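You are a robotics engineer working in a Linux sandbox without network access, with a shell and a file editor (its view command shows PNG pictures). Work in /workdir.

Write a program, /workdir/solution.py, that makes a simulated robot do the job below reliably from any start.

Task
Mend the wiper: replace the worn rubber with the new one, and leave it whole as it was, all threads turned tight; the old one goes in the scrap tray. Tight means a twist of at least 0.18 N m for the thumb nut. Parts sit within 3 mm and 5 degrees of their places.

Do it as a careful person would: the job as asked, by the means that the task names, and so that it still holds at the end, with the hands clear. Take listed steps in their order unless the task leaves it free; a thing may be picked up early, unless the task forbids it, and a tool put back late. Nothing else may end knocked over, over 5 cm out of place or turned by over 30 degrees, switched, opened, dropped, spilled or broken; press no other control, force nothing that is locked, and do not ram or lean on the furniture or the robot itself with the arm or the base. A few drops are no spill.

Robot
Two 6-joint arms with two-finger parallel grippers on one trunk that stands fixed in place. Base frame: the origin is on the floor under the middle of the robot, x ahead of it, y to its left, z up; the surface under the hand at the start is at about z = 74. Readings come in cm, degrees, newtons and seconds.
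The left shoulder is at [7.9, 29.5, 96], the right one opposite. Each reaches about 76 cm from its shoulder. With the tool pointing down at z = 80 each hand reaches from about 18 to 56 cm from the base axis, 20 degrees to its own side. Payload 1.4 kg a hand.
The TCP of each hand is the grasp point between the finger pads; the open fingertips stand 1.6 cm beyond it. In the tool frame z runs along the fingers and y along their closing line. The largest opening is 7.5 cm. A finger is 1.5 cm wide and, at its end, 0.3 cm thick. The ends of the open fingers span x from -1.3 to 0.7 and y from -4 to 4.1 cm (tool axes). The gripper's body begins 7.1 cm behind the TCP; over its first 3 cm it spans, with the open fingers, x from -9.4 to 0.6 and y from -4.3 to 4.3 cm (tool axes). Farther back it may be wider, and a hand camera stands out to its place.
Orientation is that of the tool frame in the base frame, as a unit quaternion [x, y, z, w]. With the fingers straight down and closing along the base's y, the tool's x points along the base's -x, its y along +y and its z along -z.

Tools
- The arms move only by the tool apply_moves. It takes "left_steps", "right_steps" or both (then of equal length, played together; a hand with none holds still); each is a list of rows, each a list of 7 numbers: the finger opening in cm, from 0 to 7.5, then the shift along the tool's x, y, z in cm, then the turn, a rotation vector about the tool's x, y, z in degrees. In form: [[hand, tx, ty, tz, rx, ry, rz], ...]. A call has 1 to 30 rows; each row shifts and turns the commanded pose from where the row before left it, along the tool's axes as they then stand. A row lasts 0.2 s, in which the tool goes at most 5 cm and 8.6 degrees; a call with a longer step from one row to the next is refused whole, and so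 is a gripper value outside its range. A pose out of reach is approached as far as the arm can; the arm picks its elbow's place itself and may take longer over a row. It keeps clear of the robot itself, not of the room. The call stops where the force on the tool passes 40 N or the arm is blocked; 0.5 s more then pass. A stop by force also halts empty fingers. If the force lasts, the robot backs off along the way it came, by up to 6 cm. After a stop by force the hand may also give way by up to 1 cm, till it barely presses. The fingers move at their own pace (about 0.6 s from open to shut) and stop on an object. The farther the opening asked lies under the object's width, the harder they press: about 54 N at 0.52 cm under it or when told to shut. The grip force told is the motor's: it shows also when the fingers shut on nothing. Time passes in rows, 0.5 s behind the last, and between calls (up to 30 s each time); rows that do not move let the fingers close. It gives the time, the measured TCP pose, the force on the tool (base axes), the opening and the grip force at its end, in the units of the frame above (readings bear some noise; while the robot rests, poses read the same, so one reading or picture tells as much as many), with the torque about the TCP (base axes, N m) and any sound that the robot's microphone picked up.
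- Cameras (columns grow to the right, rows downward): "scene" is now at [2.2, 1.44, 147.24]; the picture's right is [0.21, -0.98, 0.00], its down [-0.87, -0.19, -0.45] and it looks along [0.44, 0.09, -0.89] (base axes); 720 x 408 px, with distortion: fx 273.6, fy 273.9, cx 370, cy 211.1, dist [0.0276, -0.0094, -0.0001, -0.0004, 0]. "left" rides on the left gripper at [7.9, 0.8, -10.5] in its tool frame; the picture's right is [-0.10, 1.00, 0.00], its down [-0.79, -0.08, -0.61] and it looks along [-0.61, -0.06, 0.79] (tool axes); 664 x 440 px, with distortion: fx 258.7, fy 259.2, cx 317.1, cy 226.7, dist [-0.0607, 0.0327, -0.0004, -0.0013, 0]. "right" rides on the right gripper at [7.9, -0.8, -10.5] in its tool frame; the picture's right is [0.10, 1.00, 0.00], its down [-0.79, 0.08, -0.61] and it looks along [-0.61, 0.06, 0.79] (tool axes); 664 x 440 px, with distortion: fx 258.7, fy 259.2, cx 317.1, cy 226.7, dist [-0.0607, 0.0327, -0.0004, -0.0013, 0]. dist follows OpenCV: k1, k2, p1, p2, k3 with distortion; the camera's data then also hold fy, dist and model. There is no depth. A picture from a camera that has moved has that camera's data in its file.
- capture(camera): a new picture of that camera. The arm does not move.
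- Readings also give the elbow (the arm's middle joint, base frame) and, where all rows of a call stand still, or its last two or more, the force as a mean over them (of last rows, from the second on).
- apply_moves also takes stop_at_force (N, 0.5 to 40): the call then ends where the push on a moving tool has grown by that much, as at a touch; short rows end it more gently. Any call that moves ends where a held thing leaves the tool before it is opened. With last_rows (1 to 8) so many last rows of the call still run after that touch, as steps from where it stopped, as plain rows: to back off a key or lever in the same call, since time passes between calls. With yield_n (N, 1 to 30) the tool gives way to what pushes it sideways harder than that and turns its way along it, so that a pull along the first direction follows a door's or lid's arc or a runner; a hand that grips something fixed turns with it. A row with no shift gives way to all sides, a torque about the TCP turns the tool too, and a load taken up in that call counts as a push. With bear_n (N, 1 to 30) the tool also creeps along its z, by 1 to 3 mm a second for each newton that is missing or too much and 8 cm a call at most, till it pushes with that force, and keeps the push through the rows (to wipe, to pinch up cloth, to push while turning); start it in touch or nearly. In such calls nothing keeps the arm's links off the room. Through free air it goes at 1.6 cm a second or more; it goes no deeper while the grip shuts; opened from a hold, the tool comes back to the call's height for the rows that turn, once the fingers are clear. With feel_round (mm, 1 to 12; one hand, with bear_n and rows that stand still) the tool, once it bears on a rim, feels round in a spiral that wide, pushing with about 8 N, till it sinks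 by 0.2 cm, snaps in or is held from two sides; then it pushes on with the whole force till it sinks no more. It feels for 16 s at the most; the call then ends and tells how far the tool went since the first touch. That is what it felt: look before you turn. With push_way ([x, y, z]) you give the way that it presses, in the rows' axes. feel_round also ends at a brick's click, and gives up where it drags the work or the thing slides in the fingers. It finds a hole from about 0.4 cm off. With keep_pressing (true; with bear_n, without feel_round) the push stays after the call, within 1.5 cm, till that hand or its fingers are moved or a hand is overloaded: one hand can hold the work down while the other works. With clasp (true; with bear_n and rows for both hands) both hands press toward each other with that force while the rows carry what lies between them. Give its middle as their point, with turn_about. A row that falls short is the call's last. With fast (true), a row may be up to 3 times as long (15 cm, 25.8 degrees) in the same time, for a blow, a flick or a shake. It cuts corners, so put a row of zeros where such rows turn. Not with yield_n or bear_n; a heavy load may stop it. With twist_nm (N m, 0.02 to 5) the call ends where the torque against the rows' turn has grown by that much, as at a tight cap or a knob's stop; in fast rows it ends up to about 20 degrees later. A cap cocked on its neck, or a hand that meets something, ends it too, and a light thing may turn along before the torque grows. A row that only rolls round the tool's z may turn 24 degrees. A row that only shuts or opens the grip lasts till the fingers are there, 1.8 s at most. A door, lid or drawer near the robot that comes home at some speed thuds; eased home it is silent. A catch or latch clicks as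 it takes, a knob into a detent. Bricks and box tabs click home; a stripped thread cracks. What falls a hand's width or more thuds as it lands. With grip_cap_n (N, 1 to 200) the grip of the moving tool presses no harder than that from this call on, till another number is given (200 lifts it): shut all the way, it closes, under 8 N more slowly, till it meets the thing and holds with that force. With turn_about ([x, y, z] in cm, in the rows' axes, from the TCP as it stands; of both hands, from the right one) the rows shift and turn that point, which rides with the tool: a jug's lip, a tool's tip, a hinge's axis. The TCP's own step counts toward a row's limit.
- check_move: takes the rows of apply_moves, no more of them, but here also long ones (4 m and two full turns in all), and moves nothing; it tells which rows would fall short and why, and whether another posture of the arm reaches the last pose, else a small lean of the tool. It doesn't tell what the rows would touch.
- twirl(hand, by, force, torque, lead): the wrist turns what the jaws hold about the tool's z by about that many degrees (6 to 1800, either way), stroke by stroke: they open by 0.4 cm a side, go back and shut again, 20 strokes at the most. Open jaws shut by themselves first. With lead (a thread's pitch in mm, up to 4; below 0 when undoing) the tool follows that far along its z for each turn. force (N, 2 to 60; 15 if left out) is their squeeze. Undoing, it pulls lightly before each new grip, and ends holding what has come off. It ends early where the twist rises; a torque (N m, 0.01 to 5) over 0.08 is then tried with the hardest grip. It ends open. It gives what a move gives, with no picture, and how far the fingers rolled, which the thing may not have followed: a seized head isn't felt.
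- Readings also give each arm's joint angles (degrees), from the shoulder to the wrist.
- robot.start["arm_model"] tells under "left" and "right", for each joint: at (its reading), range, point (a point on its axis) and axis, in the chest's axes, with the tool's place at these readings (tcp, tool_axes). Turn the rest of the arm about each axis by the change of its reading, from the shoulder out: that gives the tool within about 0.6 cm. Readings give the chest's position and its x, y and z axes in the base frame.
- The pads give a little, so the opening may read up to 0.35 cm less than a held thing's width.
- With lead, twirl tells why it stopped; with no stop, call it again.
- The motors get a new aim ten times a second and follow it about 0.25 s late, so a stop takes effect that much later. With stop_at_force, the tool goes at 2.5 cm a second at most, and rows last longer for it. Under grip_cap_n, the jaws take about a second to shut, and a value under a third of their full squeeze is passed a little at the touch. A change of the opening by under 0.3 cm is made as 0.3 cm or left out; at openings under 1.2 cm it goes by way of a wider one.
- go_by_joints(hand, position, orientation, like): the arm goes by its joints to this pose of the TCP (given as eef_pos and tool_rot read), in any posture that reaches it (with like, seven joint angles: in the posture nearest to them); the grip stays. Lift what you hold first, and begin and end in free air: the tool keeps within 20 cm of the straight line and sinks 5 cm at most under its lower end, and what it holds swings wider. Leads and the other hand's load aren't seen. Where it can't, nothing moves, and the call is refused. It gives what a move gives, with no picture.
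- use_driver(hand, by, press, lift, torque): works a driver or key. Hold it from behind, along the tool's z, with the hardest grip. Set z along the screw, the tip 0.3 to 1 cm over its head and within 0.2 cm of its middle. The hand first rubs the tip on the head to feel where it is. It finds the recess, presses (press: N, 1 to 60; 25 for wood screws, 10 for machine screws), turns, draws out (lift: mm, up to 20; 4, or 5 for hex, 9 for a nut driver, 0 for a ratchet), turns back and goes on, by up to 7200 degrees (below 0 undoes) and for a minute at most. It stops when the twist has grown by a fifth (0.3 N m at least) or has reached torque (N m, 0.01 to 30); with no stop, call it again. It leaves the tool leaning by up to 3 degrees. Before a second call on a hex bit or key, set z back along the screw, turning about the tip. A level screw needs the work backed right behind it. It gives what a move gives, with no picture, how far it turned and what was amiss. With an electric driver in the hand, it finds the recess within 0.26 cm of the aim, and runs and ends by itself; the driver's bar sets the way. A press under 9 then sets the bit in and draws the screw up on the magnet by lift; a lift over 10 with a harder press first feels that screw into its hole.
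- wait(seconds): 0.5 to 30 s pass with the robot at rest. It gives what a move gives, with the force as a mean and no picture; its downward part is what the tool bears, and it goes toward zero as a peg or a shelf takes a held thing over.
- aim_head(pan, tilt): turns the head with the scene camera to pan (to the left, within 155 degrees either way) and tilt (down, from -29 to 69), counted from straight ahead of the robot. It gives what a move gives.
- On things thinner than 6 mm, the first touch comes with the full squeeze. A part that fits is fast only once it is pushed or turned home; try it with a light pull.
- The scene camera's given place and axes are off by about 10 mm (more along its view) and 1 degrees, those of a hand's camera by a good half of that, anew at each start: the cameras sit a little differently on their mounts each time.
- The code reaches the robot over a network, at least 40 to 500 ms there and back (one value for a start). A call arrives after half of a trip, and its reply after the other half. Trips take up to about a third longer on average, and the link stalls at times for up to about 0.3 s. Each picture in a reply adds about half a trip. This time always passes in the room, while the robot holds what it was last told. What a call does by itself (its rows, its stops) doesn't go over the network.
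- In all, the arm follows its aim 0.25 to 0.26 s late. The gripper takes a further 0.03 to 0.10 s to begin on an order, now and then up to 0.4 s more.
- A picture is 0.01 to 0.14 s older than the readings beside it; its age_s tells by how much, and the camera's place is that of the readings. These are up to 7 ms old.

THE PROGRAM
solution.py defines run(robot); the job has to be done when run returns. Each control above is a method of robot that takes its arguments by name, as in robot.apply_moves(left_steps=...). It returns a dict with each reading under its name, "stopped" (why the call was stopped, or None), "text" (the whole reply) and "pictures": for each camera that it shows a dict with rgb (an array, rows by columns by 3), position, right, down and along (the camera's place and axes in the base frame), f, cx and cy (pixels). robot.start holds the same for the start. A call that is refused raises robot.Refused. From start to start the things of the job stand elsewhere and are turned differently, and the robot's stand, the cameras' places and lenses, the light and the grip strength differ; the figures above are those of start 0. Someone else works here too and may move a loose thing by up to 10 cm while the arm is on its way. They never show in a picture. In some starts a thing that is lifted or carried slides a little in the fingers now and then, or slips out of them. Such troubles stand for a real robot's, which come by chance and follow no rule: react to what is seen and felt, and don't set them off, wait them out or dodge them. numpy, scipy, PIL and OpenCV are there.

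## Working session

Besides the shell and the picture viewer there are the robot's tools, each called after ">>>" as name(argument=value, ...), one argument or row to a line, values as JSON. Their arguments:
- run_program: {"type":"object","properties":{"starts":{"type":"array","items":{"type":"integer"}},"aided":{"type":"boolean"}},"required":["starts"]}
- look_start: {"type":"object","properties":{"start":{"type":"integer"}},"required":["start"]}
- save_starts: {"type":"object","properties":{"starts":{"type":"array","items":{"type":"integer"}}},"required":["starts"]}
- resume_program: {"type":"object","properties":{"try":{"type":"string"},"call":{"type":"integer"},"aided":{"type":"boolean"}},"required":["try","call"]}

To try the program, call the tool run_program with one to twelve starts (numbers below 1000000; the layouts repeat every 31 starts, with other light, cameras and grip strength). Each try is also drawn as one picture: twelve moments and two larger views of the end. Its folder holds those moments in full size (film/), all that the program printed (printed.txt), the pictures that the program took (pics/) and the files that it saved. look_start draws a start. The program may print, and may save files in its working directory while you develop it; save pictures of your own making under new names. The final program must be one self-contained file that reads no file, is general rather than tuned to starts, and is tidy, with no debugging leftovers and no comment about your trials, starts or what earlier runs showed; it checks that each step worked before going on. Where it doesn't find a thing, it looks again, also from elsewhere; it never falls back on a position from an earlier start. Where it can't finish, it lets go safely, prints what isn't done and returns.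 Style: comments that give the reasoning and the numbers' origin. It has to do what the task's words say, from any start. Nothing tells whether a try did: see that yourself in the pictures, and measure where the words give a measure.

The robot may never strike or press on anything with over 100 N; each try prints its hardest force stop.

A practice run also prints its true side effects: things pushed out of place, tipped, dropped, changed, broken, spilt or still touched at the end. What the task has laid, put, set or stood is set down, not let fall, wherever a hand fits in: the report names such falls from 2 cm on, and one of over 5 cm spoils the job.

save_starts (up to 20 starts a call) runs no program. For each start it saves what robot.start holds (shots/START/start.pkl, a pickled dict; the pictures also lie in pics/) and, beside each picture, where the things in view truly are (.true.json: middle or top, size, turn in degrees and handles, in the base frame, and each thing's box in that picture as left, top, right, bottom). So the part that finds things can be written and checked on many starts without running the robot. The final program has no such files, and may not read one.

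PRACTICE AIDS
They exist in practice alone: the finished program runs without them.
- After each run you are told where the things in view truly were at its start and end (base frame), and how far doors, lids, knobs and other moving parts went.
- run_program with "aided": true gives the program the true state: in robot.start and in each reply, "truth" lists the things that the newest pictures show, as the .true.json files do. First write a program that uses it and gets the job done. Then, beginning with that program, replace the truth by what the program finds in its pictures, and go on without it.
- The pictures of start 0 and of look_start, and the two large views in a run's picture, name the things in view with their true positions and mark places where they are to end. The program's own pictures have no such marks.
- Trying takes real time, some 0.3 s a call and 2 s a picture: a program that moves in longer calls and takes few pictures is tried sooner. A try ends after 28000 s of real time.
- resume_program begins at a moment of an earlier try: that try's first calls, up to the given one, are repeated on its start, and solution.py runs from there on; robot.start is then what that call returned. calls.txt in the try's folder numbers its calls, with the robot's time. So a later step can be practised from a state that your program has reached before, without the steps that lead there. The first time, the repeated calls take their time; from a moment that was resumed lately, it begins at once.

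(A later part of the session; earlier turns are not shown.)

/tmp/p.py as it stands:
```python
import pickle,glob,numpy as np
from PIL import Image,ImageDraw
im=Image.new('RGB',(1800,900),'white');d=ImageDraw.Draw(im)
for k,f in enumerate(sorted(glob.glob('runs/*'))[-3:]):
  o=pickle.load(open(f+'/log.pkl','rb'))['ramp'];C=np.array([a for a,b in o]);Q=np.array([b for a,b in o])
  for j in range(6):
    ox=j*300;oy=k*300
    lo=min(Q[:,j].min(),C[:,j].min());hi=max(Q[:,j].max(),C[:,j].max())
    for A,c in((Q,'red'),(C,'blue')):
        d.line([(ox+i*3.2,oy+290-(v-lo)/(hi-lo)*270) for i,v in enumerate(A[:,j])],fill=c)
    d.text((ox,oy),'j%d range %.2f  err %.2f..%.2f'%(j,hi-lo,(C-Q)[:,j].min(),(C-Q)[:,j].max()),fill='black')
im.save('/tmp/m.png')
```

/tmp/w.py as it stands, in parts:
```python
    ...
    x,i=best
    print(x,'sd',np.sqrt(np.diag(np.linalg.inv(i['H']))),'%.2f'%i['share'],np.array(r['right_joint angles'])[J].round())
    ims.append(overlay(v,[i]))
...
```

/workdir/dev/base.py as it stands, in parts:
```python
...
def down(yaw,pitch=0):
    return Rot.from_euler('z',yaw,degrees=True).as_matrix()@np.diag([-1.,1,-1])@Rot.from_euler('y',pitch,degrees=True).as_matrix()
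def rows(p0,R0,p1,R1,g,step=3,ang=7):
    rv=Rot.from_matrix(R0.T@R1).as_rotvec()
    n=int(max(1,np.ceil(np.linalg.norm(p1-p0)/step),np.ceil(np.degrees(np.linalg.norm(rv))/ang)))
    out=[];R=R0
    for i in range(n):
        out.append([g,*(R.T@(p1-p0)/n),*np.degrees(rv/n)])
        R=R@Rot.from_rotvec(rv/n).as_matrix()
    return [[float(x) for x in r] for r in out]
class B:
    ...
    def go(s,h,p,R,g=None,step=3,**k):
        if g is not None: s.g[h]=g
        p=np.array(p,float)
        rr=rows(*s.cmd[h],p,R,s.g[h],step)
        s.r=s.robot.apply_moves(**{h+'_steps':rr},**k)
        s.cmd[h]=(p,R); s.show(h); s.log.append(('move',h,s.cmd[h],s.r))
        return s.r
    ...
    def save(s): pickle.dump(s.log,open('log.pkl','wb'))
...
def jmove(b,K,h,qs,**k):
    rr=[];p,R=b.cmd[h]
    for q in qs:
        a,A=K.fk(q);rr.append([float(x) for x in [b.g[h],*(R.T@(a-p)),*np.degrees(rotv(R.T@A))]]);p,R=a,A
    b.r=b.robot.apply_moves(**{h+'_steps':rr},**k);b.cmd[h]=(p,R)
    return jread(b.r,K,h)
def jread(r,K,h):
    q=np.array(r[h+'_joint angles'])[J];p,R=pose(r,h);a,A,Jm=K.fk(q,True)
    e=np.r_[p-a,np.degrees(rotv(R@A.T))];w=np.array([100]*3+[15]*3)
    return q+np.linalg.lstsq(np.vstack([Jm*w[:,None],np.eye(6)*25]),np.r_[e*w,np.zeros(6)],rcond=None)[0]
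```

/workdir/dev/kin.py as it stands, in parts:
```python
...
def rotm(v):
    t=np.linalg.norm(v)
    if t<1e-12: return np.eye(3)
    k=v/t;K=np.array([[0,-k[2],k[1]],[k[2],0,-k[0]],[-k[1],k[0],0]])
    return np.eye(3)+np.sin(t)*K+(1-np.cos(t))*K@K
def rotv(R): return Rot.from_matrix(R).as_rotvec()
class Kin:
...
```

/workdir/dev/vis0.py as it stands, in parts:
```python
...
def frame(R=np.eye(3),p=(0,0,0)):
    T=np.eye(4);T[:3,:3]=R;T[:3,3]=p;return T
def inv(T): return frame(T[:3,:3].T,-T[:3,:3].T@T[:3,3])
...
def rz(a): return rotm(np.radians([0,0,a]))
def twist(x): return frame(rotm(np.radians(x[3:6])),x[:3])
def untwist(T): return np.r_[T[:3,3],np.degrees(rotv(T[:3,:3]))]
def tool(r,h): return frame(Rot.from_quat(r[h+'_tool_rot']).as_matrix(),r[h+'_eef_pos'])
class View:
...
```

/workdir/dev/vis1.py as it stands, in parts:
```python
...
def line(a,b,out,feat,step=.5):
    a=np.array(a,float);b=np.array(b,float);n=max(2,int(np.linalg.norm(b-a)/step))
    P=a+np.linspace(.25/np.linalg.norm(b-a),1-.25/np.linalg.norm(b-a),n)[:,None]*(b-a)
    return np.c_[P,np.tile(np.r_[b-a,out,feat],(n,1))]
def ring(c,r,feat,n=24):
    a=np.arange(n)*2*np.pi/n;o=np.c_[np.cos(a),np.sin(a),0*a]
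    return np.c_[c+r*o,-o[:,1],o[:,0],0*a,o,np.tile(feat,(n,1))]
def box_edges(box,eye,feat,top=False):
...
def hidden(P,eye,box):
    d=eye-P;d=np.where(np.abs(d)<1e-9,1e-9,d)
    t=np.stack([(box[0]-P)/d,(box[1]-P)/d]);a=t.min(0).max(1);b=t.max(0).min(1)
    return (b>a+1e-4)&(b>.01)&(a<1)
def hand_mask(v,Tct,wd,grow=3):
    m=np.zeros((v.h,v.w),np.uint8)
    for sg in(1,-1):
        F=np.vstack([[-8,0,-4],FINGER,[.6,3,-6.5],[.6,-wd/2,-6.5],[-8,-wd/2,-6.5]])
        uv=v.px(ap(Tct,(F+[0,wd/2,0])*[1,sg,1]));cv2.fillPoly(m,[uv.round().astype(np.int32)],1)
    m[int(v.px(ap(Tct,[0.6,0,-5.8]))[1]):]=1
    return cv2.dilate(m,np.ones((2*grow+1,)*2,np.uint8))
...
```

>>> run_program(
  starts=[10,1,2],
  aided=true,
)

```text
start 10: the program ran to its end; ended at 181 s after 124 calls; force stops 0; side effects: none; picture: runs/007_start10/film.png
truly, at the start (base frame, cm): wiper handle middle [40.7, -1.1, 75.8], turned -90.0 degrees; new rubber middle [51.9, -28.2, 75.0], turned -125.0 degrees; clamp bar middle [37.7, -1.1, 76.0], turned -90.0 degrees; thumb nut middle [37.7, 4.9, 77.2], turned -90.0 degrees; thumb nut middle [37.7, -7.1, 77.2], turned -90.0 degrees; worn rubber middle [36.7, -1.1, 75.0], turned -90.0 degrees; scrap top [53.3, 24.6, 74.4], turned -79.0 degrees; spare rubber board middle [52.0, -22.3, 74.3], turned -94.0 degrees; scrap tray middle [53.3, 24.6, 75.1], turned -79.0 degrees
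truly, at the end (base frame, cm): wiper handle middle [40.7, -1.1, 75.8], turned -90.0 degrees; new rubber middle [51.9, -28.2, 75.0], turned -125.0 degrees; clamp bar middle [37.7, -1.1, 76.0], turned -90.0 degrees; thumb nut middle [37.7, 4.9, 77.2], turned -90.0 degrees; thumb nut middle [37.7, -7.1, 77.2], turned -90.0 degrees; worn rubber middle [36.7, -1.1, 75.0], turned -90.0 degrees; scrap top [53.3, 24.6, 74.4], turned -79.0 degrees; spare rubber board middle [52.0, -22.3, 74.3], turned -94.0 degrees; scrap tray middle [53.3, 24.6, 75.1], turned -79.0 degrees; wiper leaflet middle [78.5, 2.5, 87.3], turned -90.0 degrees
 l 1.8 cmd [30. 30. 96.] err [-0.09  0.02  0.01] [0.8 0.8 1.9] F [3.5, 0.2, 0.9] [-0.01, -0.01, 0.04] None 7.5 [0.1, 3.3, 0.0, 105.8, 71.6, 90.8, 2.1]
 r 3.6 cmd [42. -7. 84.] err [-1.09 -0.25  0.39] [-0.7  0.8  0. ] F [-5.2, -1.3, 0.2] [-0.08, 0.03, -0.04] None 7.5 [30.1, 46.8, 0.0, 70.0, 64.2, 90.2, 30.2]
a [-0.022  0.268  0.209  0.026  0.146  0.046] [0.134 0.489 0.381 0.318 0.07  0.188]
b [-0.036 -0.035  1.025 -0.304  0.098  0.122] [0.121 0.189 0.444 0.232 0.076 0.148]
c [-0.04  -0.262  0.96  -0.399  0.044  0.083] [0.087 0.314 0.418 0.183 0.065 0.106]
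d [ 0.039 -0.261  1.151 -0.365  0.012  0.142] [0.048 0.219 0.389 0.128 0.08  0.106]

start 1: the program ran to its end; ended at 193 s after 124 calls; force stops 0; side effects: none; picture: runs/007_start1/film.png
truly, at the start (base frame, cm): wiper handle middle [48.3, 5.8, 75.8], turned -80.0 degrees; new rubber middle [50.3, -21.5, 75.0], turned -43.0 degrees; clamp bar middle [45.3, 5.3, 76.0], turned -80.0 degrees; thumb nut middle [44.3, 11.2, 77.2], turned -80.0 degrees; thumb nut middle [46.3, -0.7, 77.2], turned -80.0 degrees; worn rubber middle [44.4, 5.1, 75.0], turned -80.0 degrees; scrap top [53.6, 27.9, 74.4], turned -95.0 degrees; scrap tray middle [53.6, 27.9, 75.1], turned -95.0 degrees; spare rubber board middle [54.5, -25.0, 74.3], turned -89.0 degrees
truly, at the end (base frame, cm): wiper handle middle [48.3, 5.8, 75.8], turned -80.0 degrees; new rubber middle [50.3, -21.5, 75.0], turned -43.0 degrees; clamp bar middle [45.3, 5.3, 76.0], turned -80.0 degrees; thumb nut middle [44.3, 11.2, 77.2], turned -80.0 degrees; thumb nut middle [46.3, -0.7, 77.2], turned -80.0 degrees; worn rubber middle [44.4, 5.1, 75.0], turned -80.0 degrees; scrap top [53.6, 27.9, 74.4], turned -95.0 degrees; spare rubber board middle [54.5, -25.0, 74.3], turned -89.0 degrees; scrap tray middle [53.6, 27.9, 75.1], turned -95.0 degrees; wiper leaflet middle [78.5, 2.5, 87.3], turned -90.0 degrees
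 l 1.8 cmd [30. 30. 96.] err [ 0.4   0.01 -0.26] [0.7 0.8 1.4] F [3.5, 0.9, 1.5] [0.03, -0.06, 0.03] None 7.49 [0.2, 4.5, 0.0, 105.2, 71.1, 90.7, 1.6]
 r 5.3 cmd [42. -7. 84.] err [ 0.41 -0.18  0.44] [ 1.4 -1.5  0.8] F [-3.1, -2.1, -0.4] [0.02, -0.04, 0.06] None 7.49 [29.1, 47.0, 0.0, 69.2, 61.8, 89.5, 28.3]
a [-0.1    0.332  0.336  0.102  0.15   0.034] [0.085 0.534 0.336 0.234 0.194 0.222]
b [-0.091  0.22   0.537 -0.191  0.143 -0.064] [0.033 0.227 0.296 0.069 0.137 0.14 ]
c [-0.052 -0.106  0.643 -0.212  0.076 -0.003] [0.065 0.189 0.245 0.167 0.06  0.077]
d [-0.037 -0.038  0.584 -0.226  0.149 -0.013] [0.029 0.232 0.286 0.164 0.074 0.094]

start 2: the program ran to its end; ended at 178 s after 124 calls; force stops 0; side effects: none; picture: runs/007_start2/film.png
truly, at the start (base frame, cm): wiper handle middle [47.6, -0.8, 75.8], turned -126.0 degrees; new rubber middle [50.8, -28.1, 75.0], turned -131.0 degrees; clamp bar middle [45.1, 1.0, 76.0], turned -126.0 degrees; thumb nut middle [48.7, 5.9, 77.2], turned -126.0 degrees; thumb nut middle [41.6, -3.9, 77.2], turned -126.0 degrees; worn rubber middle [44.4, 1.5, 75.0], turned -126.0 degrees; scrap top [53.3, 23.3, 74.4], turned -78.0 degrees; spare rubber board middle [53.0, -24.0, 74.3], turned -92.0 degrees; scrap tray middle [53.3, 23.3, 75.1], turned -78.0 degrees
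truly, at the end (base frame, cm): wiper handle middle [47.6, -0.8, 75.8], turned -126.0 degrees; new rubber middle [50.8, -28.1, 75.0], turned -131.0 degrees; clamp bar middle [45.1, 1.0, 76.0], turned -126.0 degrees; thumb nut middle [48.7, 5.9, 77.2], turned -126.0 degrees; thumb nut middle [41.6, -3.9, 77.2], turned -126.0 degrees; worn rubber middle [44.4, 1.5, 75.0], turned -126.0 degrees; scrap top [53.3, 23.3, 74.4], turned -78.0 degrees; spare rubber board middle [53.0, -24.0, 74.3], turned -92.0 degrees; scrap tray middle [53.3, 23.3, 75.1], turned -78.0 degrees; wiper leaflet middle [78.5, -2.5, 87.3], turned -90.0 degrees
 l 1.8 cmd [30. 30. 96.] err [-0.11 -0.15 -0.19] [0.6 1.3 1.5] F [2.9, -0.6, 0.7] [0.0, 0.04, 0.07] None 7.5 [0.4, 3.8, 0.0, 105.9, 71.7, 90.5, 1.9]
 r 3.5 cmd [42. -7. 84.] err [-0.69 -0.51  0.39] [0.3 0.7 0.8] F [-3.8, -1.6, -1.4] [0.0, 0.11, 0.02] None 7.5 [29.4, 46.9, 0.0, 69.9, 63.6, 89.3, 28.6]
a [0.064 0.301 0.308 0.048 0.242 0.065] [0.102 0.612 0.18  0.117 0.096 0.138]
b [ 0.112  0.351  0.38  -0.053  0.193  0.074] [0.094 0.218 0.359 0.186 0.043 0.143]
c [ 0.038  0.331 -0.061  0.2    0.11   0.015] [0.044 0.156 0.241 0.119 0.087 0.071]
d [ 0.118  0.367 -0.148  0.205  0.066  0.107] [0.086 0.242 0.189 0.121 0.046 0.074]
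```

```bash
cd /workdir; python3 /tmp/p.py
```

```text
(no output)
```

View /tmp/m.png

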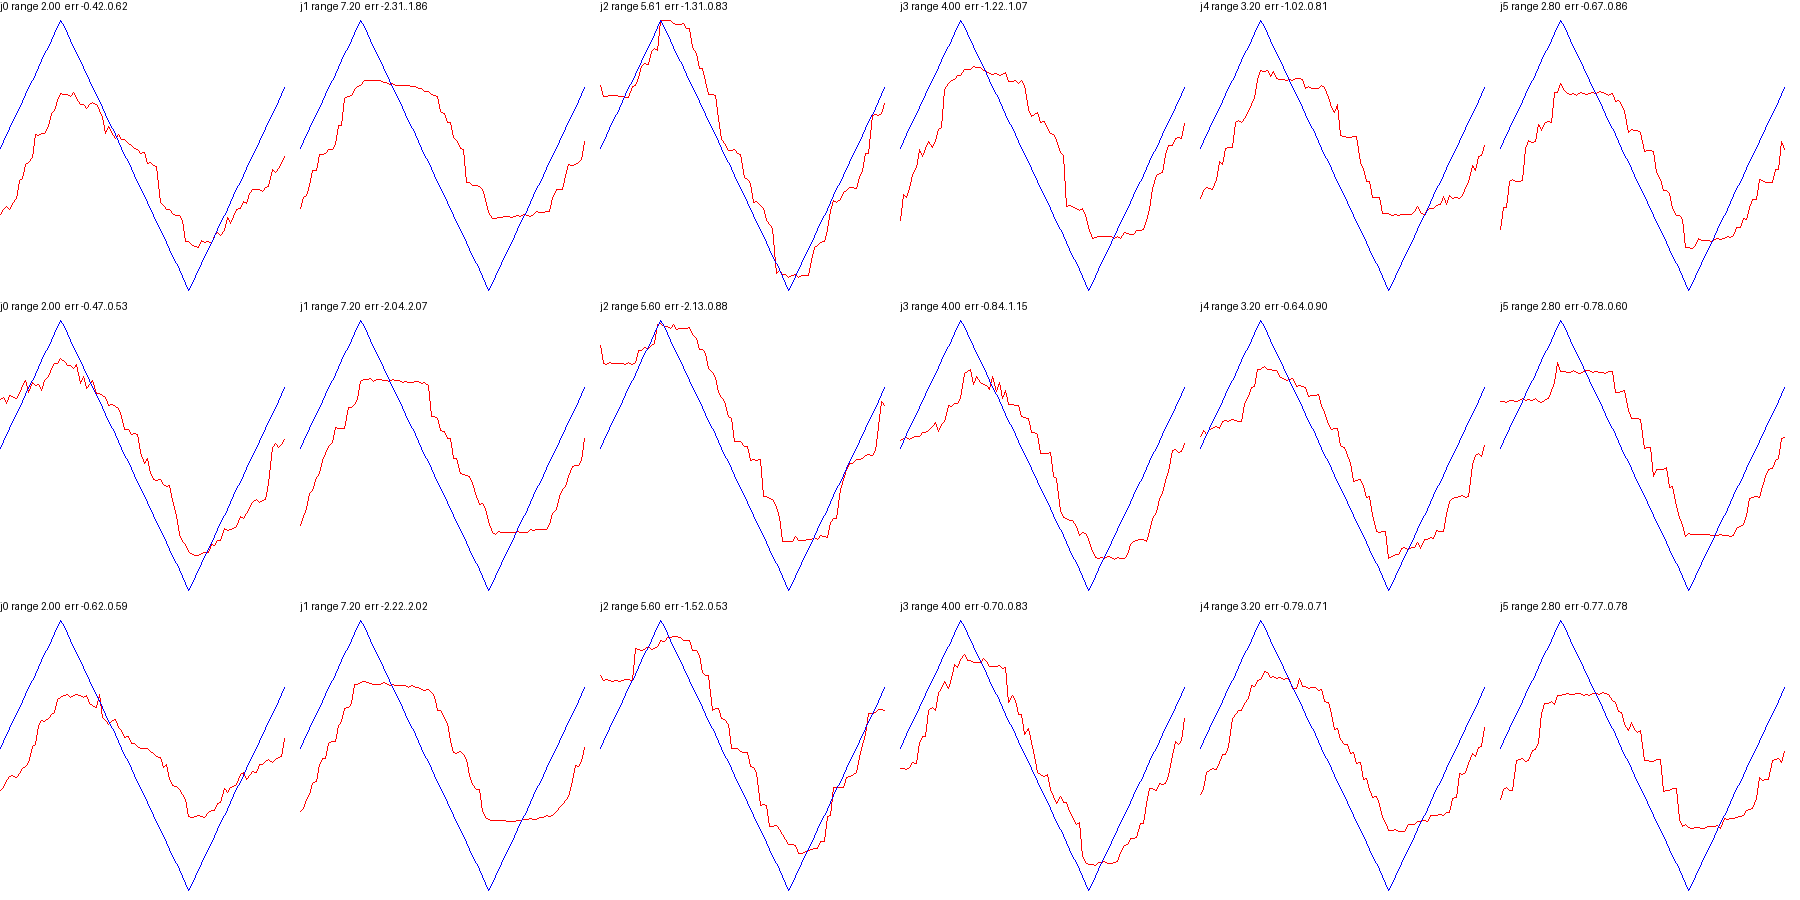

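```bash
cd /workdir; cat > solution.py <<'E'
import sys; sys.path.insert(0,'/workdir/dev')
from base import *
def run(robot):
    b=B(robot);h='right';K=Kin(robot.start,h)
    rr=rows(*b.cmd['left'],np.array([30,30,96.]),down(0),7.5);robot.apply_moves(left_steps=rr)
    b.go(h,[42,-7,84],down(0))
    q=jread(b.r,K,h);q0=q.copy();D=np.array([.55,1.9,1.1,1.,.8,.75]);mid=np.array([0,0,-.4,0,0,0])
    out=[];rng=np.random.default_rng(0)
    for t in range(200):
        n=1+t%2
        sg=np.where(rng.uniform(-1.5,1.5,6)>q-q0,1,-1)
        a=sg*D*rng.uniform(.5,2.2 if n==1 else 1.7,6)*(rng.random(6)<.6)
        q1=jmove(b,K,h,[q+mid+a]*n+[q+mid+.15*a],fast=True);out.append((n,a,q1-q));q=q1
    pickle.dump(out,open('log.pkl','wb'))
E
cat > /tmp/p.py <<'E'
import pickle,glob,numpy as np
from PIL import Image,ImageDraw
im=Image.new('RGB',(1800,800),'white');d=ImageDraw.Draw(im)
D=np.array([.55,1.9,1.1,1.,.8,.75])
for k,f in enumerate(sorted(glob.glob('runs/*'))[-2:]):
  o=pickle.load(open(f+'/log.pkl','rb'))
  for j in range(6):
    ox=j*300+150;oy=k*400+200
    for g in(-2,-1,0,1,2): d.line([(ox+g*62,oy-190),(ox+g*62,oy+190)],fill='#ccc')
    for g in(-1,-.5,0,.5,1): d.line([(ox-140,oy+g*150),(ox+140,oy+g*150)],fill='#ccc')
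    for n,a,m in o:
        x=ox+a[j]/D[j]*62;y=oy-m[j]*150;d.ellipse([x-2,y-2,x+2,y+2],fill=['red','blue'][n-1])
im.save('/tmp/m.png')
E
```

```text
(no output)
```

>>> run_program(
  starts=[10,1],
  aided=true,
)

```text
start 10: the program ran to its end; ended at 223 s after 202 calls; force stops 0; side effects: none; picture: runs/008_start10/film.png
truly, at the start (base frame, cm): wiper handle middle [40.7, -1.1, 75.8], turned -90.0 degrees; new rubber middle [51.9, -28.2, 75.0], turned -125.0 degrees; clamp bar middle [37.7, -1.1, 76.0], turned -90.0 degrees; thumb nut middle [37.7, 4.9, 77.2], turned -90.0 degrees; thumb nut middle [37.7, -7.1, 77.2], turned -90.0 degrees; worn rubber middle [36.7, -1.1, 75.0], turned -90.0 degrees; scrap top [53.3, 24.6, 74.4], turned -79.0 degrees; spare rubber board middle [52.0, -22.3, 74.3], turned -94.0 degrees; scrap tray middle [53.3, 24.6, 75.1], turned -79.0 degrees
truly, at the end (base frame, cm): wiper handle middle [40.7, -1.1, 75.8], turned -90.0 degrees; new rubber middle [51.9, -28.2, 75.0], turned -125.0 degrees; clamp bar middle [37.7, -1.1, 76.0], turned -90.0 degrees; thumb nut middle [37.7, 4.9, 77.2], turned -90.0 degrees; thumb nut middle [37.7, -7.1, 77.2], turned -90.0 degrees; worn rubber middle [36.7, -1.1, 75.0], turned -90.0 degrees; scrap top [53.3, 24.6, 74.4], turned -79.0 degrees; spare rubber board middle [52.0, -22.3, 74.3], turned -94.0 degrees; scrap tray middle [53.3, 24.6, 75.1], turned -79.0 degrees; wiper leaflet middle [78.5, 2.5, 87.3], turned -90.0 degrees
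 r 3.6 cmd [42. -7. 84.] err [-1.07 -0.29  0.39] [-0.7  0.8 -0.1] F [-5.2, -1.3, 0.2] [-0.08, 0.03, -0.05] None 7.5 [30.1, 46.9, 0.0, 69.9, 64.3, 90.2, 30.2]

start 1: the program ran to its end; ended at 242 s after 202 calls; force stops 0; side effects: none; picture: runs/008_start1/film.png
truly, at the start (base frame, cm): wiper handle middle [48.3, 5.8, 75.8], turned -80.0 degrees; new rubber middle [50.3, -21.5, 75.0], turned -43.0 degrees; clamp bar middle [45.3, 5.3, 76.0], turned -80.0 degrees; thumb nut middle [44.3, 11.2, 77.2], turned -80.0 degrees; thumb nut middle [46.3, -0.7, 77.2], turned -80.0 degrees; worn rubber middle [44.4, 5.1, 75.0], turned -80.0 degrees; scrap top [53.6, 27.9, 74.4], turned -95.0 degrees; scrap tray middle [53.6, 27.9, 75.1], turned -95.0 degrees; spare rubber board middle [54.5, -25.0, 74.3], turned -89.0 degrees
truly, at the end (base frame, cm): wiper handle middle [48.3, 5.8, 75.8], turned -80.0 degrees; new rubber middle [50.3, -21.5, 75.0], turned -43.0 degrees; clamp bar middle [45.3, 5.3, 76.0], turned -80.0 degrees; thumb nut middle [44.3, 11.2, 77.2], turned -80.0 degrees; thumb nut middle [46.3, -0.7, 77.2], turned -80.0 degrees; worn rubber middle [44.4, 5.1, 75.0], turned -80.0 degrees; scrap top [53.6, 27.9, 74.4], turned -95.0 degrees; spare rubber board middle [54.5, -25.0, 74.3], turned -89.0 degrees; scrap tray middle [53.6, 27.9, 75.1], turned -95.0 degrees; wiper leaflet middle [78.5, 2.5, 87.3], turned -90.0 degrees
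 r 5.3 cmd [42. -7. 84.] err [ 0.41 -0.18  0.44] [ 1.4 -1.5  0.8] F [-3.1, -2.1, -0.4] [0.02, -0.04, 0.06] None 7.49 [29.1, 47.0, 0.0, 69.2, 61.8, 89.5, 28.3]
```

```bash
cd /workdir; python3 /tmp/p.py
```

```text
(no output)
```

View /tmp/m.png

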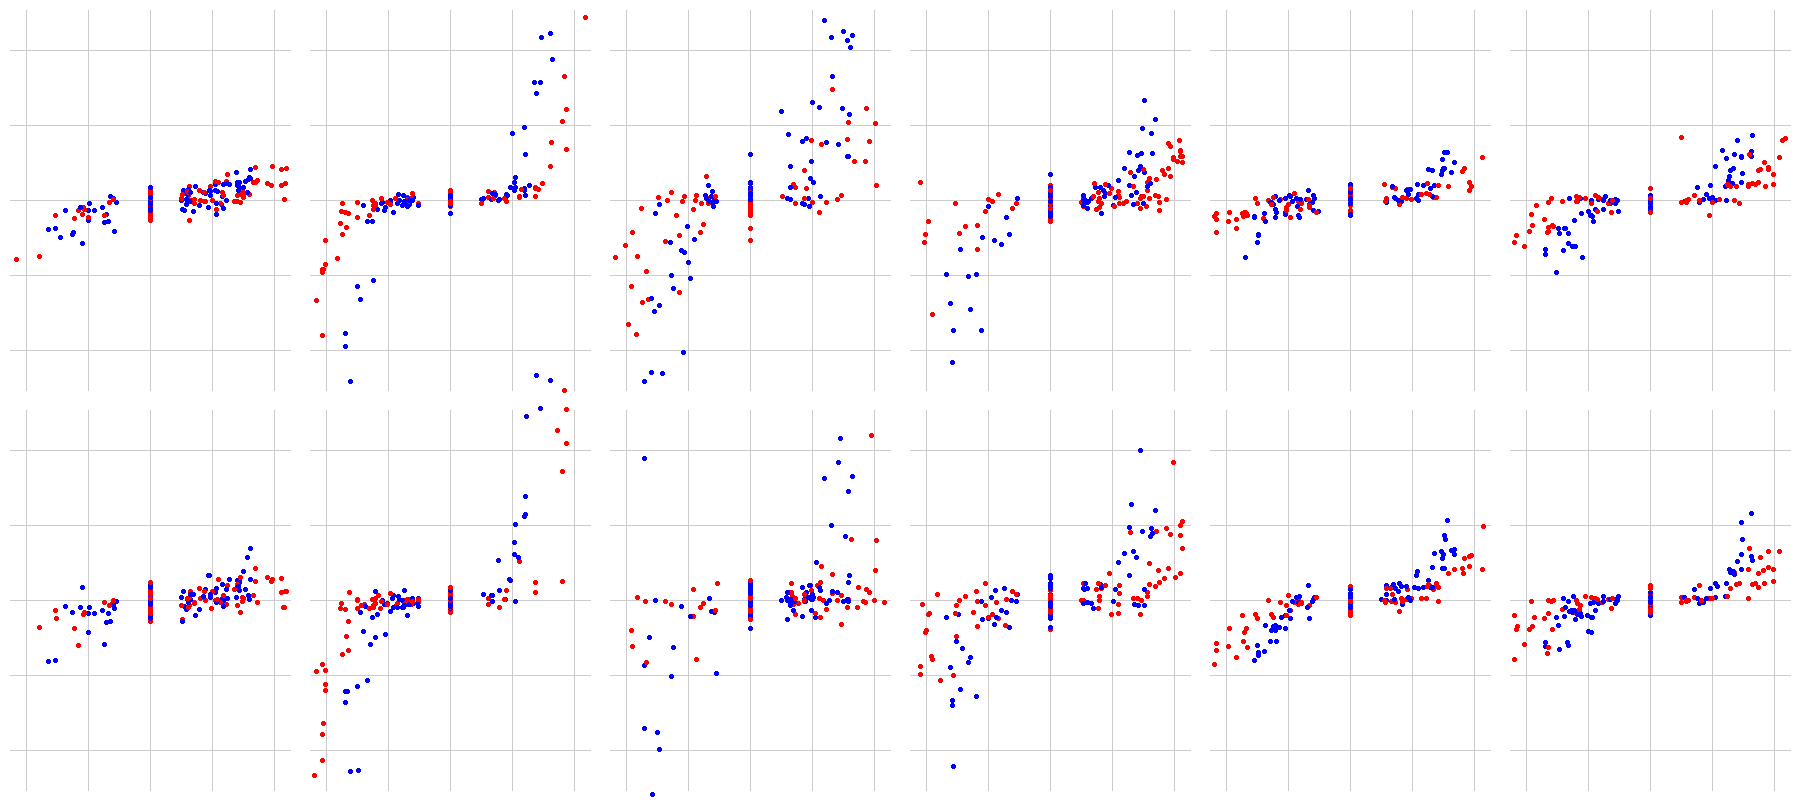

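```bash
cd /workdir; cat > dev/arm1.py <<'E'
from vis1 import *
from kin import *
import itertools,pickle
np.set_printoptions(suppress=True,linewidth=200,precision=2)
BAND=np.array([.45,1.8,.95,.95,.75,.7]);GAIN=np.array([.55,.9,.85,.7,.55,.55]);JERK=np.array([.04,.15,.2,.08,.04,.04])
SUBSETS=[np.array(s,bool) for s in itertools.product((0,1),repeat=6) if any(s)]
def down(p,yaw,pitch=0): return frame(rz(yaw)@np.diag([-1.,1,-1])@rotm(np.radians([0,pitch,0])),p)
def gap(A,B): return np.r_[B[:3,3]-A[:3,3],np.degrees(rotv(B[:3,:3]@A[:3,:3].T))]
class Arm:
    def __init__(s,robot,h):
        s.robot=robot;s.h=h;s.K=Kin(robot.start,h);s.log=[];s.cmd=tool(robot.start,h);s.take(robot.start);s.grip=7.5
        s.thr=np.array([BAND,BAND]);s.mid=np.array([0,0,-.4,0,0,0.]);s.known=True
    def take(s,r):
        s.r=r;h=s.h;q=np.array(r[h+'_joint angles'])[J];T=tool(r,h);a,A,Jm=s.K.fk(q,True)
        w=np.array([100]*3+[15]*3)
        s.q=q+np.linalg.lstsq(np.vstack([Jm*w[:,None],np.eye(6)*25]),np.r_[gap(frame(A,a),T)*w,np.zeros(6)],rcond=None)[0]
        s.T=frame(s.K.fk(s.q)[1],T[:3,3]);s.Jm=Jm;s.width=r[h+'_gripper_width']
        s.F=np.array(r.get(h+'_mean force',r[h+'_force']));s.M=np.array(r[h+'_moment'])
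        s.tau=Jm.T@np.r_[s.F*.01*180/np.pi,s.M]
        return r
    def fk(s,q): p,R=s.K.fk(q);return frame(R,p)
    def ik(s,T,q=None): return s.K.ik(T[:3,3],T[:3,:3],s.q if q is None else q)
    def play(s,Ts,**k):
        rows=[]
        for T in Ts: rows.append([float(s.grip),*map(float,untwist(inv(s.cmd)@T))]);s.cmd=T
        r=s.take(s.robot.apply_moves(**{s.h+'_steps':rows},**k));s.log.append((s.ik(s.cmd),s.q,s.tau,s.known));return r
    def move(s,T,step=3,**k):
        g=gap(s.cmd,T);n=int(max(1,np.ceil(np.linalg.norm(g[:3])/step),np.ceil(np.linalg.norm(g[3:])/7.5)));A=s.cmd
        Ts=[frame(rotm(np.radians(g[3:])*t)@A[:3,:3],A[:3,3]+g[:3]*t) for t in np.arange(1,n+1)/n]
        for i in range(0,n,30): r=s.play(Ts[i:i+30],**k)
        return r
    def settle(s,T,tol=(.05,.05,.15,1,1,1),at=(0,0,0),tries=25,verbose=False):
        tol=np.array(tol,float);O=frame(p=at)
        for it in range(tries):
            e=gap(s.T@O,T@O)/tol
            if verbose: print('   ',it,e*tol)
            if np.abs(e).max()<1: return it
            Jm=s.Jm.copy();Jm[:3]+=np.cross(Jm[3:].T*np.pi/180,s.T[:3,:3]@O[:3,3]).T;Jm/=tol[:,None]
            lev=(Jm**2).sum(0);best=None
            for m in SUBSETS:
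                A=Jm[:,m];d=np.zeros(6);d[m]=np.linalg.solve(A.T@A+np.diag(.01*lev[m]),A.T@e)
                c=((e-Jm@d)**2).sum()+(lev*(JERK**2+(.1*d)**2))[m].sum()
                if best is None or c<best[0]:best=c,d
            d=best[1];sg=np.sign(d);k=(sg>0).astype(int);j=np.arange(6);q=s.q
            a=sg*(s.thr[k,j]+np.minimum(np.abs(d),1)*(.85/GAIN-1)+np.abs(d))
            s.play([s.fk(q+s.mid+a)]*2+[s.fk(q+s.mid+d)],fast=True)
            m=(s.q-q)*sg;miss=np.clip((.85*np.abs(d)-m)/GAIN,-.5,.5)
            miss=np.where(m<.25*np.abs(d),np.maximum(miss,.2*BAND),miss)
            s.thr[k,j]=np.where(sg!=0,np.clip(s.thr[k,j]+.6*miss,.2*BAND,2.2*BAND),s.thr[k,j])
        return tries
    def look(s):
        s.last=s.robot.capture(camera=s.h);return View(s.last['pictures'][s.h])
    def show(s,tag=''):
        print(tag,s.r['time_s'],'p',s.T[:3,3],'cmd-p',gap(s.T,s.cmd),'F',s.F,s.M,'w',s.width,s.r[s.h+'_finger_force'],s.r['stopped'])
E
cat > solution.py <<'E'
import sys; sys.path.insert(0,'/workdir/dev')
from arm1 import *
def run(robot):
    L=Arm(robot,'left');R=Arm(robot,'right')
    L.move(down([30,30,96],0));rng=np.random.default_rng(0)
    n=[];m=[]
    for t in range(10):
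        T=down([rng.uniform(36,46),rng.uniform(-15,0),84],rng.uniform(0,90))
        R.move(T);n.append(R.settle(T,verbose=t==5 and robot.start['head pan, tilt'][0]>0))
        T[2,3]-=.5;m.append(R.settle(T))
    print(n,m,R.thr.ravel())
    A=np.array([(c-q,t) for c,q,t,_ in R.log])
    for j in range(6):
        p=np.polyfit(A[:,0,j],A[:,1,j],1);print(j,p,'sd',np.std(np.polyval(p,A[:,0,j])-A[:,1,j]).round(2),A[:,0,j].std().round(2),end=' | ')
E
```

```text
(no output)
```

>>> run_program(
  starts=[10,1],
  aided=true,
)

```text
start 10: the program ran to its end; ended at 201 s after 161 calls; force stops 0; side effects: none; picture: runs/009_start10/film.png
truly, at the start (base frame, cm): wiper handle middle [40.7, -1.1, 75.8], turned -90.0 degrees; new rubber middle [51.9, -28.2, 75.0], turned -125.0 degrees; clamp bar middle [37.7, -1.1, 76.0], turned -90.0 degrees; thumb nut middle [37.7, 4.9, 77.2], turned -90.0 degrees; thumb nut middle [37.7, -7.1, 77.2], turned -90.0 degrees; worn rubber middle [36.7, -1.1, 75.0], turned -90.0 degrees; scrap top [53.3, 24.6, 74.4], turned -79.0 degrees; spare rubber board middle [52.0, -22.3, 74.3], turned -94.0 degrees; scrap tray middle [53.3, 24.6, 75.1], turned -79.0 degrees
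truly, at the end (base frame, cm): wiper handle middle [40.7, -1.1, 75.8], turned -90.0 degrees; new rubber middle [51.9, -28.2, 75.0], turned -125.0 degrees; clamp bar middle [37.7, -1.1, 76.0], turned -90.0 degrees; thumb nut middle [37.7, 4.9, 77.2], turned -90.0 degrees; thumb nut middle [37.7, -7.1, 77.2], turned -90.0 degrees; worn rubber middle [36.7, -1.1, 75.0], turned -90.0 degrees; scrap top [53.3, 24.6, 74.4], turned -79.0 degrees; spare rubber board middle [52.0, -22.3, 74.3], turned -94.0 degrees; scrap tray middle [53.3, 24.6, 75.1], turned -79.0 degrees; wiper leaflet middle [78.5, 2.5, 87.3], turned -90.0 degrees
    0 [-0.15 -0.07 -0.54 -1.05  0.76 -1.82]
    1 [ 0.03 -0.07 -0.19 -0.39  0.6   0.18]
    2 [-0.    0.03 -0.04 -0.16  0.51 -0.17]
[25, 4, 1, 2, 5, 2, 2, 9, 3, 4] [4, 2, 9, 15, 25, 2, 8, 2, 9, 17] [0.09 2.11 0.95 0.19 0.54 0.71 0.81 1.42 0.95 1.73 0.69 0.47]
0 [0.03 0.06] sd 0.21 0.09 | 1 [0.26 0.11] sd 0.43 0.43 | 2 [-0.13  0.11] sd 0.65 0.44 | 3 [0.15 0.11] sd 0.5 0.38 | 4 [-0.06 -0.02] sd 0.08 0.1 | 5 [-0.01 -0.01] sd 0.05 0.47 |

start 1: the program ran to its end; ended at 255 s after 189 calls; force stops 0; side effects: none; picture: runs/009_start1/film.png
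truly, at the start (base frame, cm): wiper handle middle [48.3, 5.8, 75.8], turned -80.0 degrees; new rubber middle [50.3, -21.5, 75.0], turned -43.0 degrees; clamp bar middle [45.3, 5.3, 76.0], turned -80.0 degrees; thumb nut middle [44.3, 11.2, 77.2], turned -80.0 degrees; thumb nut middle [46.3, -0.7, 77.2], turned -80.0 degrees; worn rubber middle [44.4, 5.1, 75.0], turned -80.0 degrees; scrap top [53.6, 27.9, 74.4], turned -95.0 degrees; scrap tray middle [53.6, 27.9, 75.1], turned -95.0 degrees; spare rubber board middle [54.5, -25.0, 74.3], turned -89.0 degrees
truly, at the end (base frame, cm): wiper handle middle [48.3, 5.8, 75.8], turned -80.0 degrees; new rubber middle [50.3, -21.5, 75.0], turned -43.0 degrees; clamp bar middle [45.3, 5.3, 76.0], turned -80.0 degrees; thumb nut middle [44.3, 11.2, 77.2], turned -80.0 degrees; thumb nut middle [46.3, -0.7, 77.2], turned -80.0 degrees; worn rubber middle [44.4, 5.1, 75.0], turned -80.0 degrees; scrap top [53.6, 27.9, 74.4], turned -95.0 degrees; spare rubber board middle [54.5, -25.0, 74.3], turned -89.0 degrees; wiper leaflet middle [78.5, 2.5, 87.3], turned -90.0 degrees; scrap tray middle [53.6, 27.9, 75.1], turned -95.0 degrees
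[6, 2, 6, 25, 1, 17, 2, 2, 2, 25] [1, 5, 9, 12, 4, 6, 8, 6, 14, 25] [0.76 2.01 0.95 1.03 0.75 0.67 0.35 0.61 2.09 2.09 0.88 0.38]
0 [ 0.46 -0.03] sd 0.26 0.08 | 1 [0.24 0.33] sd 0.41 0.64 | 2 [-0.11  0.45] sd 0.66 1.06 | 3 [0.09 0.25] sd 0.62 1.28 | 4 [-0.12 -0.  ] sd 0.1 0.12 | 5 [0.01 0.01] sd 0.06 0.47 |
```

```bash
cd /workdir; cat > solution.py <<'E'
import sys; sys.path.insert(0,'/workdir/dev')
from arm1 import *
def run(robot):
    L=Arm(robot,'left');R=Arm(robot,'right')
    L.move(down([30,30,96],0));rng=np.random.default_rng(0)
    def probe(tag,n=6,amp=.8):
        A=[];c=R.ik(R.cmd);q=R.q
        for t in range(n):
            a=q+rng.uniform(-amp,amp,6)*BAND+[0,0,-.4,0,0,0]
            R.play([R.fk(a)]*6,fast=True);A.append((a-R.q,R.tau,np.r_[R.F,R.M]))
        return np.array(A)
    out=[]
    for p,y in(([42,-7,84],0),([36,-15,82],80),([46,0,82],30)):
        T=down(p,y)
        r=robot.go_by_joints(hand='right',position=list(map(float,p)),orientation=Rot.from_matrix(T[:3,:3]).as_quat().tolist());R.cmd=T;R.take(r);R.show('gbj');print(R.ik(T)-R.q)
        A=probe('a',30);out.append((A,R.Jm))
        for j in range(6):
            p=np.polyfit(A[:,0,j],A[:,1,j],1);print(j,p,'sd',np.std(np.polyval(p,A[:,0,j])-A[:,1,j]).round(2),end=' | ')
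        print()
    print(r['text'][-400:])
    pickle.dump(out,open('log.pkl','wb'))
E
```

```text
(no output)
```

>>> run_program(
  starts=[10],
  aided=true,
)

```text
start 10: the program crashed; ended at 111 s after 64 calls; force stops 0; side effects: none; picture: runs/010_start10/film.png
truly, at the start (base frame, cm): wiper handle middle [40.7, -1.1, 75.8], turned -90.0 degrees; new rubber middle [51.9, -28.2, 75.0], turned -125.0 degrees; clamp bar middle [37.7, -1.1, 76.0], turned -90.0 degrees; thumb nut middle [37.7, 4.9, 77.2], turned -90.0 degrees; thumb nut middle [37.7, -7.1, 77.2], turned -90.0 degrees; worn rubber middle [36.7, -1.1, 75.0], turned -90.0 degrees; scrap top [53.3, 24.6, 74.4], turned -79.0 degrees; spare rubber board middle [52.0, -22.3, 74.3], turned -94.0 degrees; scrap tray middle [53.3, 24.6, 75.1], turned -79.0 degrees
truly, at the end (base frame, cm): wiper handle middle [40.7, -1.1, 75.8], turned -90.0 degrees; new rubber middle [51.9, -28.2, 75.0], turned -125.0 degrees; clamp bar middle [37.7, -1.1, 76.0], turned -90.0 degrees; thumb nut middle [37.7, 4.9, 77.2], turned -90.0 degrees; thumb nut middle [37.7, -7.1, 77.2], turned -90.0 degrees; worn rubber middle [36.7, -1.1, 75.0], turned -90.0 degrees; scrap top [53.3, 24.6, 74.4], turned -79.0 degrees; spare rubber board middle [52.0, -22.3, 74.3], turned -94.0 degrees; scrap tray middle [53.3, 24.6, 75.1], turned -79.0 degrees
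gbj 3.0 p [40.88 -7.39 83.75] cmd-p [ 1.12  0.39  0.25  1.3  -1.86  0.12] F [-5.3 -1.4  0.2] [-0.06  0.   -0.05] w 7.5 0.1 None
[-0.34  0.36 -1.59 -1.03 -0.2  -0.46]
0 [-0.3  -0.01] sd 0.06 | 1 [-0.13  0.09] sd 0.29 | 2 [-0.37  0.1 ] sd 0.44 | 3 [0.08 0.15] sd 0.37 | 4 [-0.03 -0.01] sd 0.04 | 5 [-0.02 -0.01] sd 0.04 | 
gbj 57.7 p [ 35.13 -15.54  81.72] cmd-p [ 0.87  0.54  0.28  1.74 -2.14  5.28] F [ 2.6  1.2 -0.1] [-0.03  0.   -0.02] w 7.5 0.1 None
[ 0.34 -1.3   0.84 -2.3  -0.23 -4.94]
0 [-0.37 -0.01] sd 0.07 | 1 [-0.12  0.07] sd 0.2 | 2 [-0.64 -0.06] sd 0.25 | 3 [-0.1   0.06] sd 0.27 | 4 [-0.01  0.02] sd 0.04 | 5 [-0.04 -0.  ] sd 0.04 | 
Traceback (most recent call last):
  File "solution.py", line 15, in run
    r=robot.go_by_joints(hand='right',position=list(map(float,p)),orientation=Rot.from_matrix(T[:3,:3]).as_quat().tolist());R.cmd=T;R.take(r);R.show('gbj');print(R.ik(T)-R.q)
Refused: it found no way there; nothing moved
```

```bash
cd /workdir; python3 - <<'E'
import pickle,glob,numpy as np
np.set_printoptions(suppress=True,linewidth=200,precision=2)
o=pickle.load(open(sorted(glob.glob('runs/*'))[-1]+'/log.pkl','rb'))
for A,Jm in o[:2]:
    X=np.c_[A[:,0],np.ones(len(A))]
    for Y in(A[:,1],):
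        B=np.linalg.lstsq(X,Y,rcond=None)[0];print(B.T,(Y-X@B).std(0))
E
```

```text
Traceback (most recent call last):
  File "<stdin>", line 3, in <module>
FileNotFoundError: [Errno 2] No such file or directory: 'runs/010_start10/log.pkl'
```

```bash
cd /workdir; cat >> /tmp/w.py <<'E'
E
python3 - <<'E'
s=open('/tmp/w.py').read()
s=s.replace("    print(x,'sd'","    out.append((x,i['H'],np.array(r['right_joint angles'])[J]))\n    if 0:print(x,'sd'")
s=s[:s.index('from PIL import Image\nM=')]+'''
K=Kin(L[0][1],'right');A=[];b=[]
for k,(x,H,q) in enumerate(out):
    if k in(8,10):continue
    p,R,Jm=K.fk(q,True);Lc=np.linalg.cholesky(np.linalg.inv(np.linalg.inv(H)+np.diag([.03]*3+[.15]*3)**2)).T
    A.append(Lc@Jm);b.append(Lc@x)
A=np.vstack(A);b=np.hstack(b);dq=np.linalg.lstsq(A,b,rcond=None)[0];print(dq,np.std(b-A@dq))
for x,H,q in out: print(x-K.fk(q,True)[2]@dq)
import json
for s in range(31):
    T={}
    for c in ['scene','left','right']:
        for t in json.load(open(f'shots/{s}/pics/000_{c}.true.json'))['things']: T[t['name']]=t
    c=np.array(T['clamp bar']['centre'][:2]);u=rz(T['clamp bar']['yaw'])[:2,0]*6
    f=lambda p,sg:round(np.linalg.norm(p-[6,30*sg]))
    print(s,'L',f(c-u,1),f(c+u,1),'R',f(c-u,-1),f(c+u,-1),'new',f(np.array(T['new rubber']['centre'][:2]),-1),'tray',f(np.array(T['scrap tray']['centre'][:2]),1),end=' | ' if s%3<2 else '\\n')
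'''
exec(s)
E
```

```text
[ 1.51 -0.64  0.66 -1.87  2.06 -1.51] 1.9509055191339761
[ 0.7  -0.03  0.25 -0.06  1.98 -0.2 ]
[ 0.13  0.02  0.03 -0.08  1.54 -0.03]
[ 0.18  0.07 -0.02 -0.09  1.66 -0.13]
[ 0.19  0.07 -0.02 -0.26  1.54 -0.04]
[ 0.23  0.07 -0.03 -0.1   1.58 -0.18]
[-0.13  0.01  0.05 -0.27  0.59 -0.27]
[ 0.09 -0.06  0.16 -0.21  0.41 -0.38]
[ 0.24  0.13  0.   -0.21  0.38  0.17]
[ 0.17  0.63 -0.54  1.11  3.52 -0.74]
[-0.17 -0.06  0.09 -0.32 -0.98  0.24]
[-0.16 -0.53 -0.05 -0.16  1.39  1.92]
[ 0.16  0.01 -0.15  0.02  0.12 -0.04]
[ 0.03  0.1   0.05 -0.32  1.41 -0.17]
0 L 40 52 R 52 55 new 48 tray 48 | 1 L 43 51 R 56 50 new 45 tray 48 | 2 L 49 49 R 56 44 new 45 tray 48
3 L 47 59 R 38 40 new 45 tray 48 | 4 L 46 49 R 50 38 new 44 tray 47 | 5 L 37 49 R 42 40 new 45 tray 49
6 L 51 56 R 44 35 new 41 tray 55 | 7 L 42 45 R 51 40 new 42 tray 46 | 8 L 37 47 R 51 45 new 51 tray 47
9 L 52 57 R 42 31 new 45 tray 50 | 10 L 40 49 R 47 39 new 46 tray 48 | 11 L 44 54 R 52 49 new 55 tray 50
12 L 48 59 R 49 47 new 50 tray 51 | 13 L 52 64 R 50 51 new 50 tray 47 | 14 L 44 45 R 64 53 new 60 tray 50
15 L 47 59 R 40 42 new 49 tray 50 | 16 L 43 53 R 41 35 new 54 tray 50 | 17 L 41 51 R 45 38 new 45 tray 49
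18 L 50 44 R 60 48 new 52 tray 57 | 19 L 45 47 R 51 40 new 41 tray 46 | 20 L 43 49 R 48 38 new 46 tray 48
21 L 54 54 R 67 56 new 41 tray 47 | 22 L 49 49 R 53 41 new 46 tray 46 | 23 L 44 56 R 46 50 new 51 tray 53
24 L 44 51 R 63 56 new 46 tray 46 | 25 L 56 57 R 53 42 new 47 tray 59 | 26 L 45 57 R 50 51 new 46 tray 47
27 L 45 55 R 58 54 new 45 tray 51 | 28 L 39 48 R 44 36 new 45 tray 48 | 29 L 48 48 R 66 55 new 56 tray 58
30 L 51 46 R 69 57 new 51 tray 48 | 
```

```bash
cd /workdir; cat > dev/exp1.py <<'E'
from arm1 import *
F_,X_,T0_=pickle.load(open('/workdir/dev/finger2.pkl','rb'))
NB=[(np.array([s-1.3,-1.3,2.5]),np.array([s+1.3,1.3,4])) for s in(-6,6)]
def wedges(eye,nuts=(-6,6)):
    r=box_edges(RUB,eye,ORANGE,top=True);r=r[r[:,1]<-1.3];b=box_edges(BAR,eye,DARK)
    E=np.vstack([r,b]);h=hidden(E[:,:3],eye,BAR)|hidden(E[:,:3],eye,GRIP)
    for n in NB: h|=hidden(E[:,:3],eye,n)
    o=[E[~h]]
    for s in nuts:
        t=ring([s,0,4],1.27,YEL);f=((eye-t[:,:3])*t[:,6:9]).sum(1)<0;o.append(t[f])
        o.append(ring([s,0,4],.3,-YEL,8))
    return np.vstack(o)
def mount(start,h):
    k=20+(h=='right');return twist(X_[k])@T0_[k]
def truth(r,names=('wiper handle','thumb nut','clamp bar','worn rubber')):
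    t=r['truth'];t=t['things'] if isinstance(t,dict) else t
    print('   T',*['%s %s y%.0f t%s'%(x['name'][:5],x['centre'],x['yaw'],x['tilt']) for x in t if x['name'] in names],sep='; ')
def see(A,W,edges=wedges,sd=(1,1,1,3,3,3),grid=(-1,0,1)):
    v=A.look();mask=hand_mask(v,A.Tct,A.width);c=W[:3,3]
    po=lambda x:A.Tct@inv(A.T)@frame(rotm(np.radians(x[3:]))@W[:3,:3],c+x[:3])
    x,i=max((fit(v,po,[dx,dy,0,0,0,0],sd,edges,mask,x0=np.zeros(6)) for dx in grid for dy in grid),key=lambda t:t[1]['share'])
    print('  see',x,'%.2f'%i['share']);A.v=v;A.info=i
    return A.T@inv(A.Tct)@po(x)
def txt(r):
    print('   >',' / '.join(l for l in r['text'].split('\n') if not l.startswith(('left_','right_','chest','head','time'))))
E
cat > solution.py <<'E'
import sys; sys.path.insert(0,'/workdir/dev')
from exp1 import *
def run(robot):
    L=Arm(robot,'left');R=Arm(robot,'right');R.Tct=mount(robot.start,'right')
    L.move(down([30,25,90],-50));W=frame(rz(-90),[37.7,-1.1,74])
    R.grip=4.5
    R.move(W@down([6,0,9],140));R.settle(W@down([6,0,9],140),tol=(.2,.2,.3,1,1,1));W=see(R,W)
    for z in(7,5.5,4.5):
        T=W@down([6,0,z],140);print(R.settle(T,tol=(.07,.07,.1,.7,.7,2)));W=see(R,W,grid=(0,))
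    R.show('at');print(untwist(inv(W)@R.T)[:3])
    for k in range(6):
        r=R.take(robot.twirl(hand='right',by=-360,force=25,lead=-1));txt(r);R.show('tw');R.look();truth(R.last)
    print(r.keys())
E
```

```text
(no output)
```

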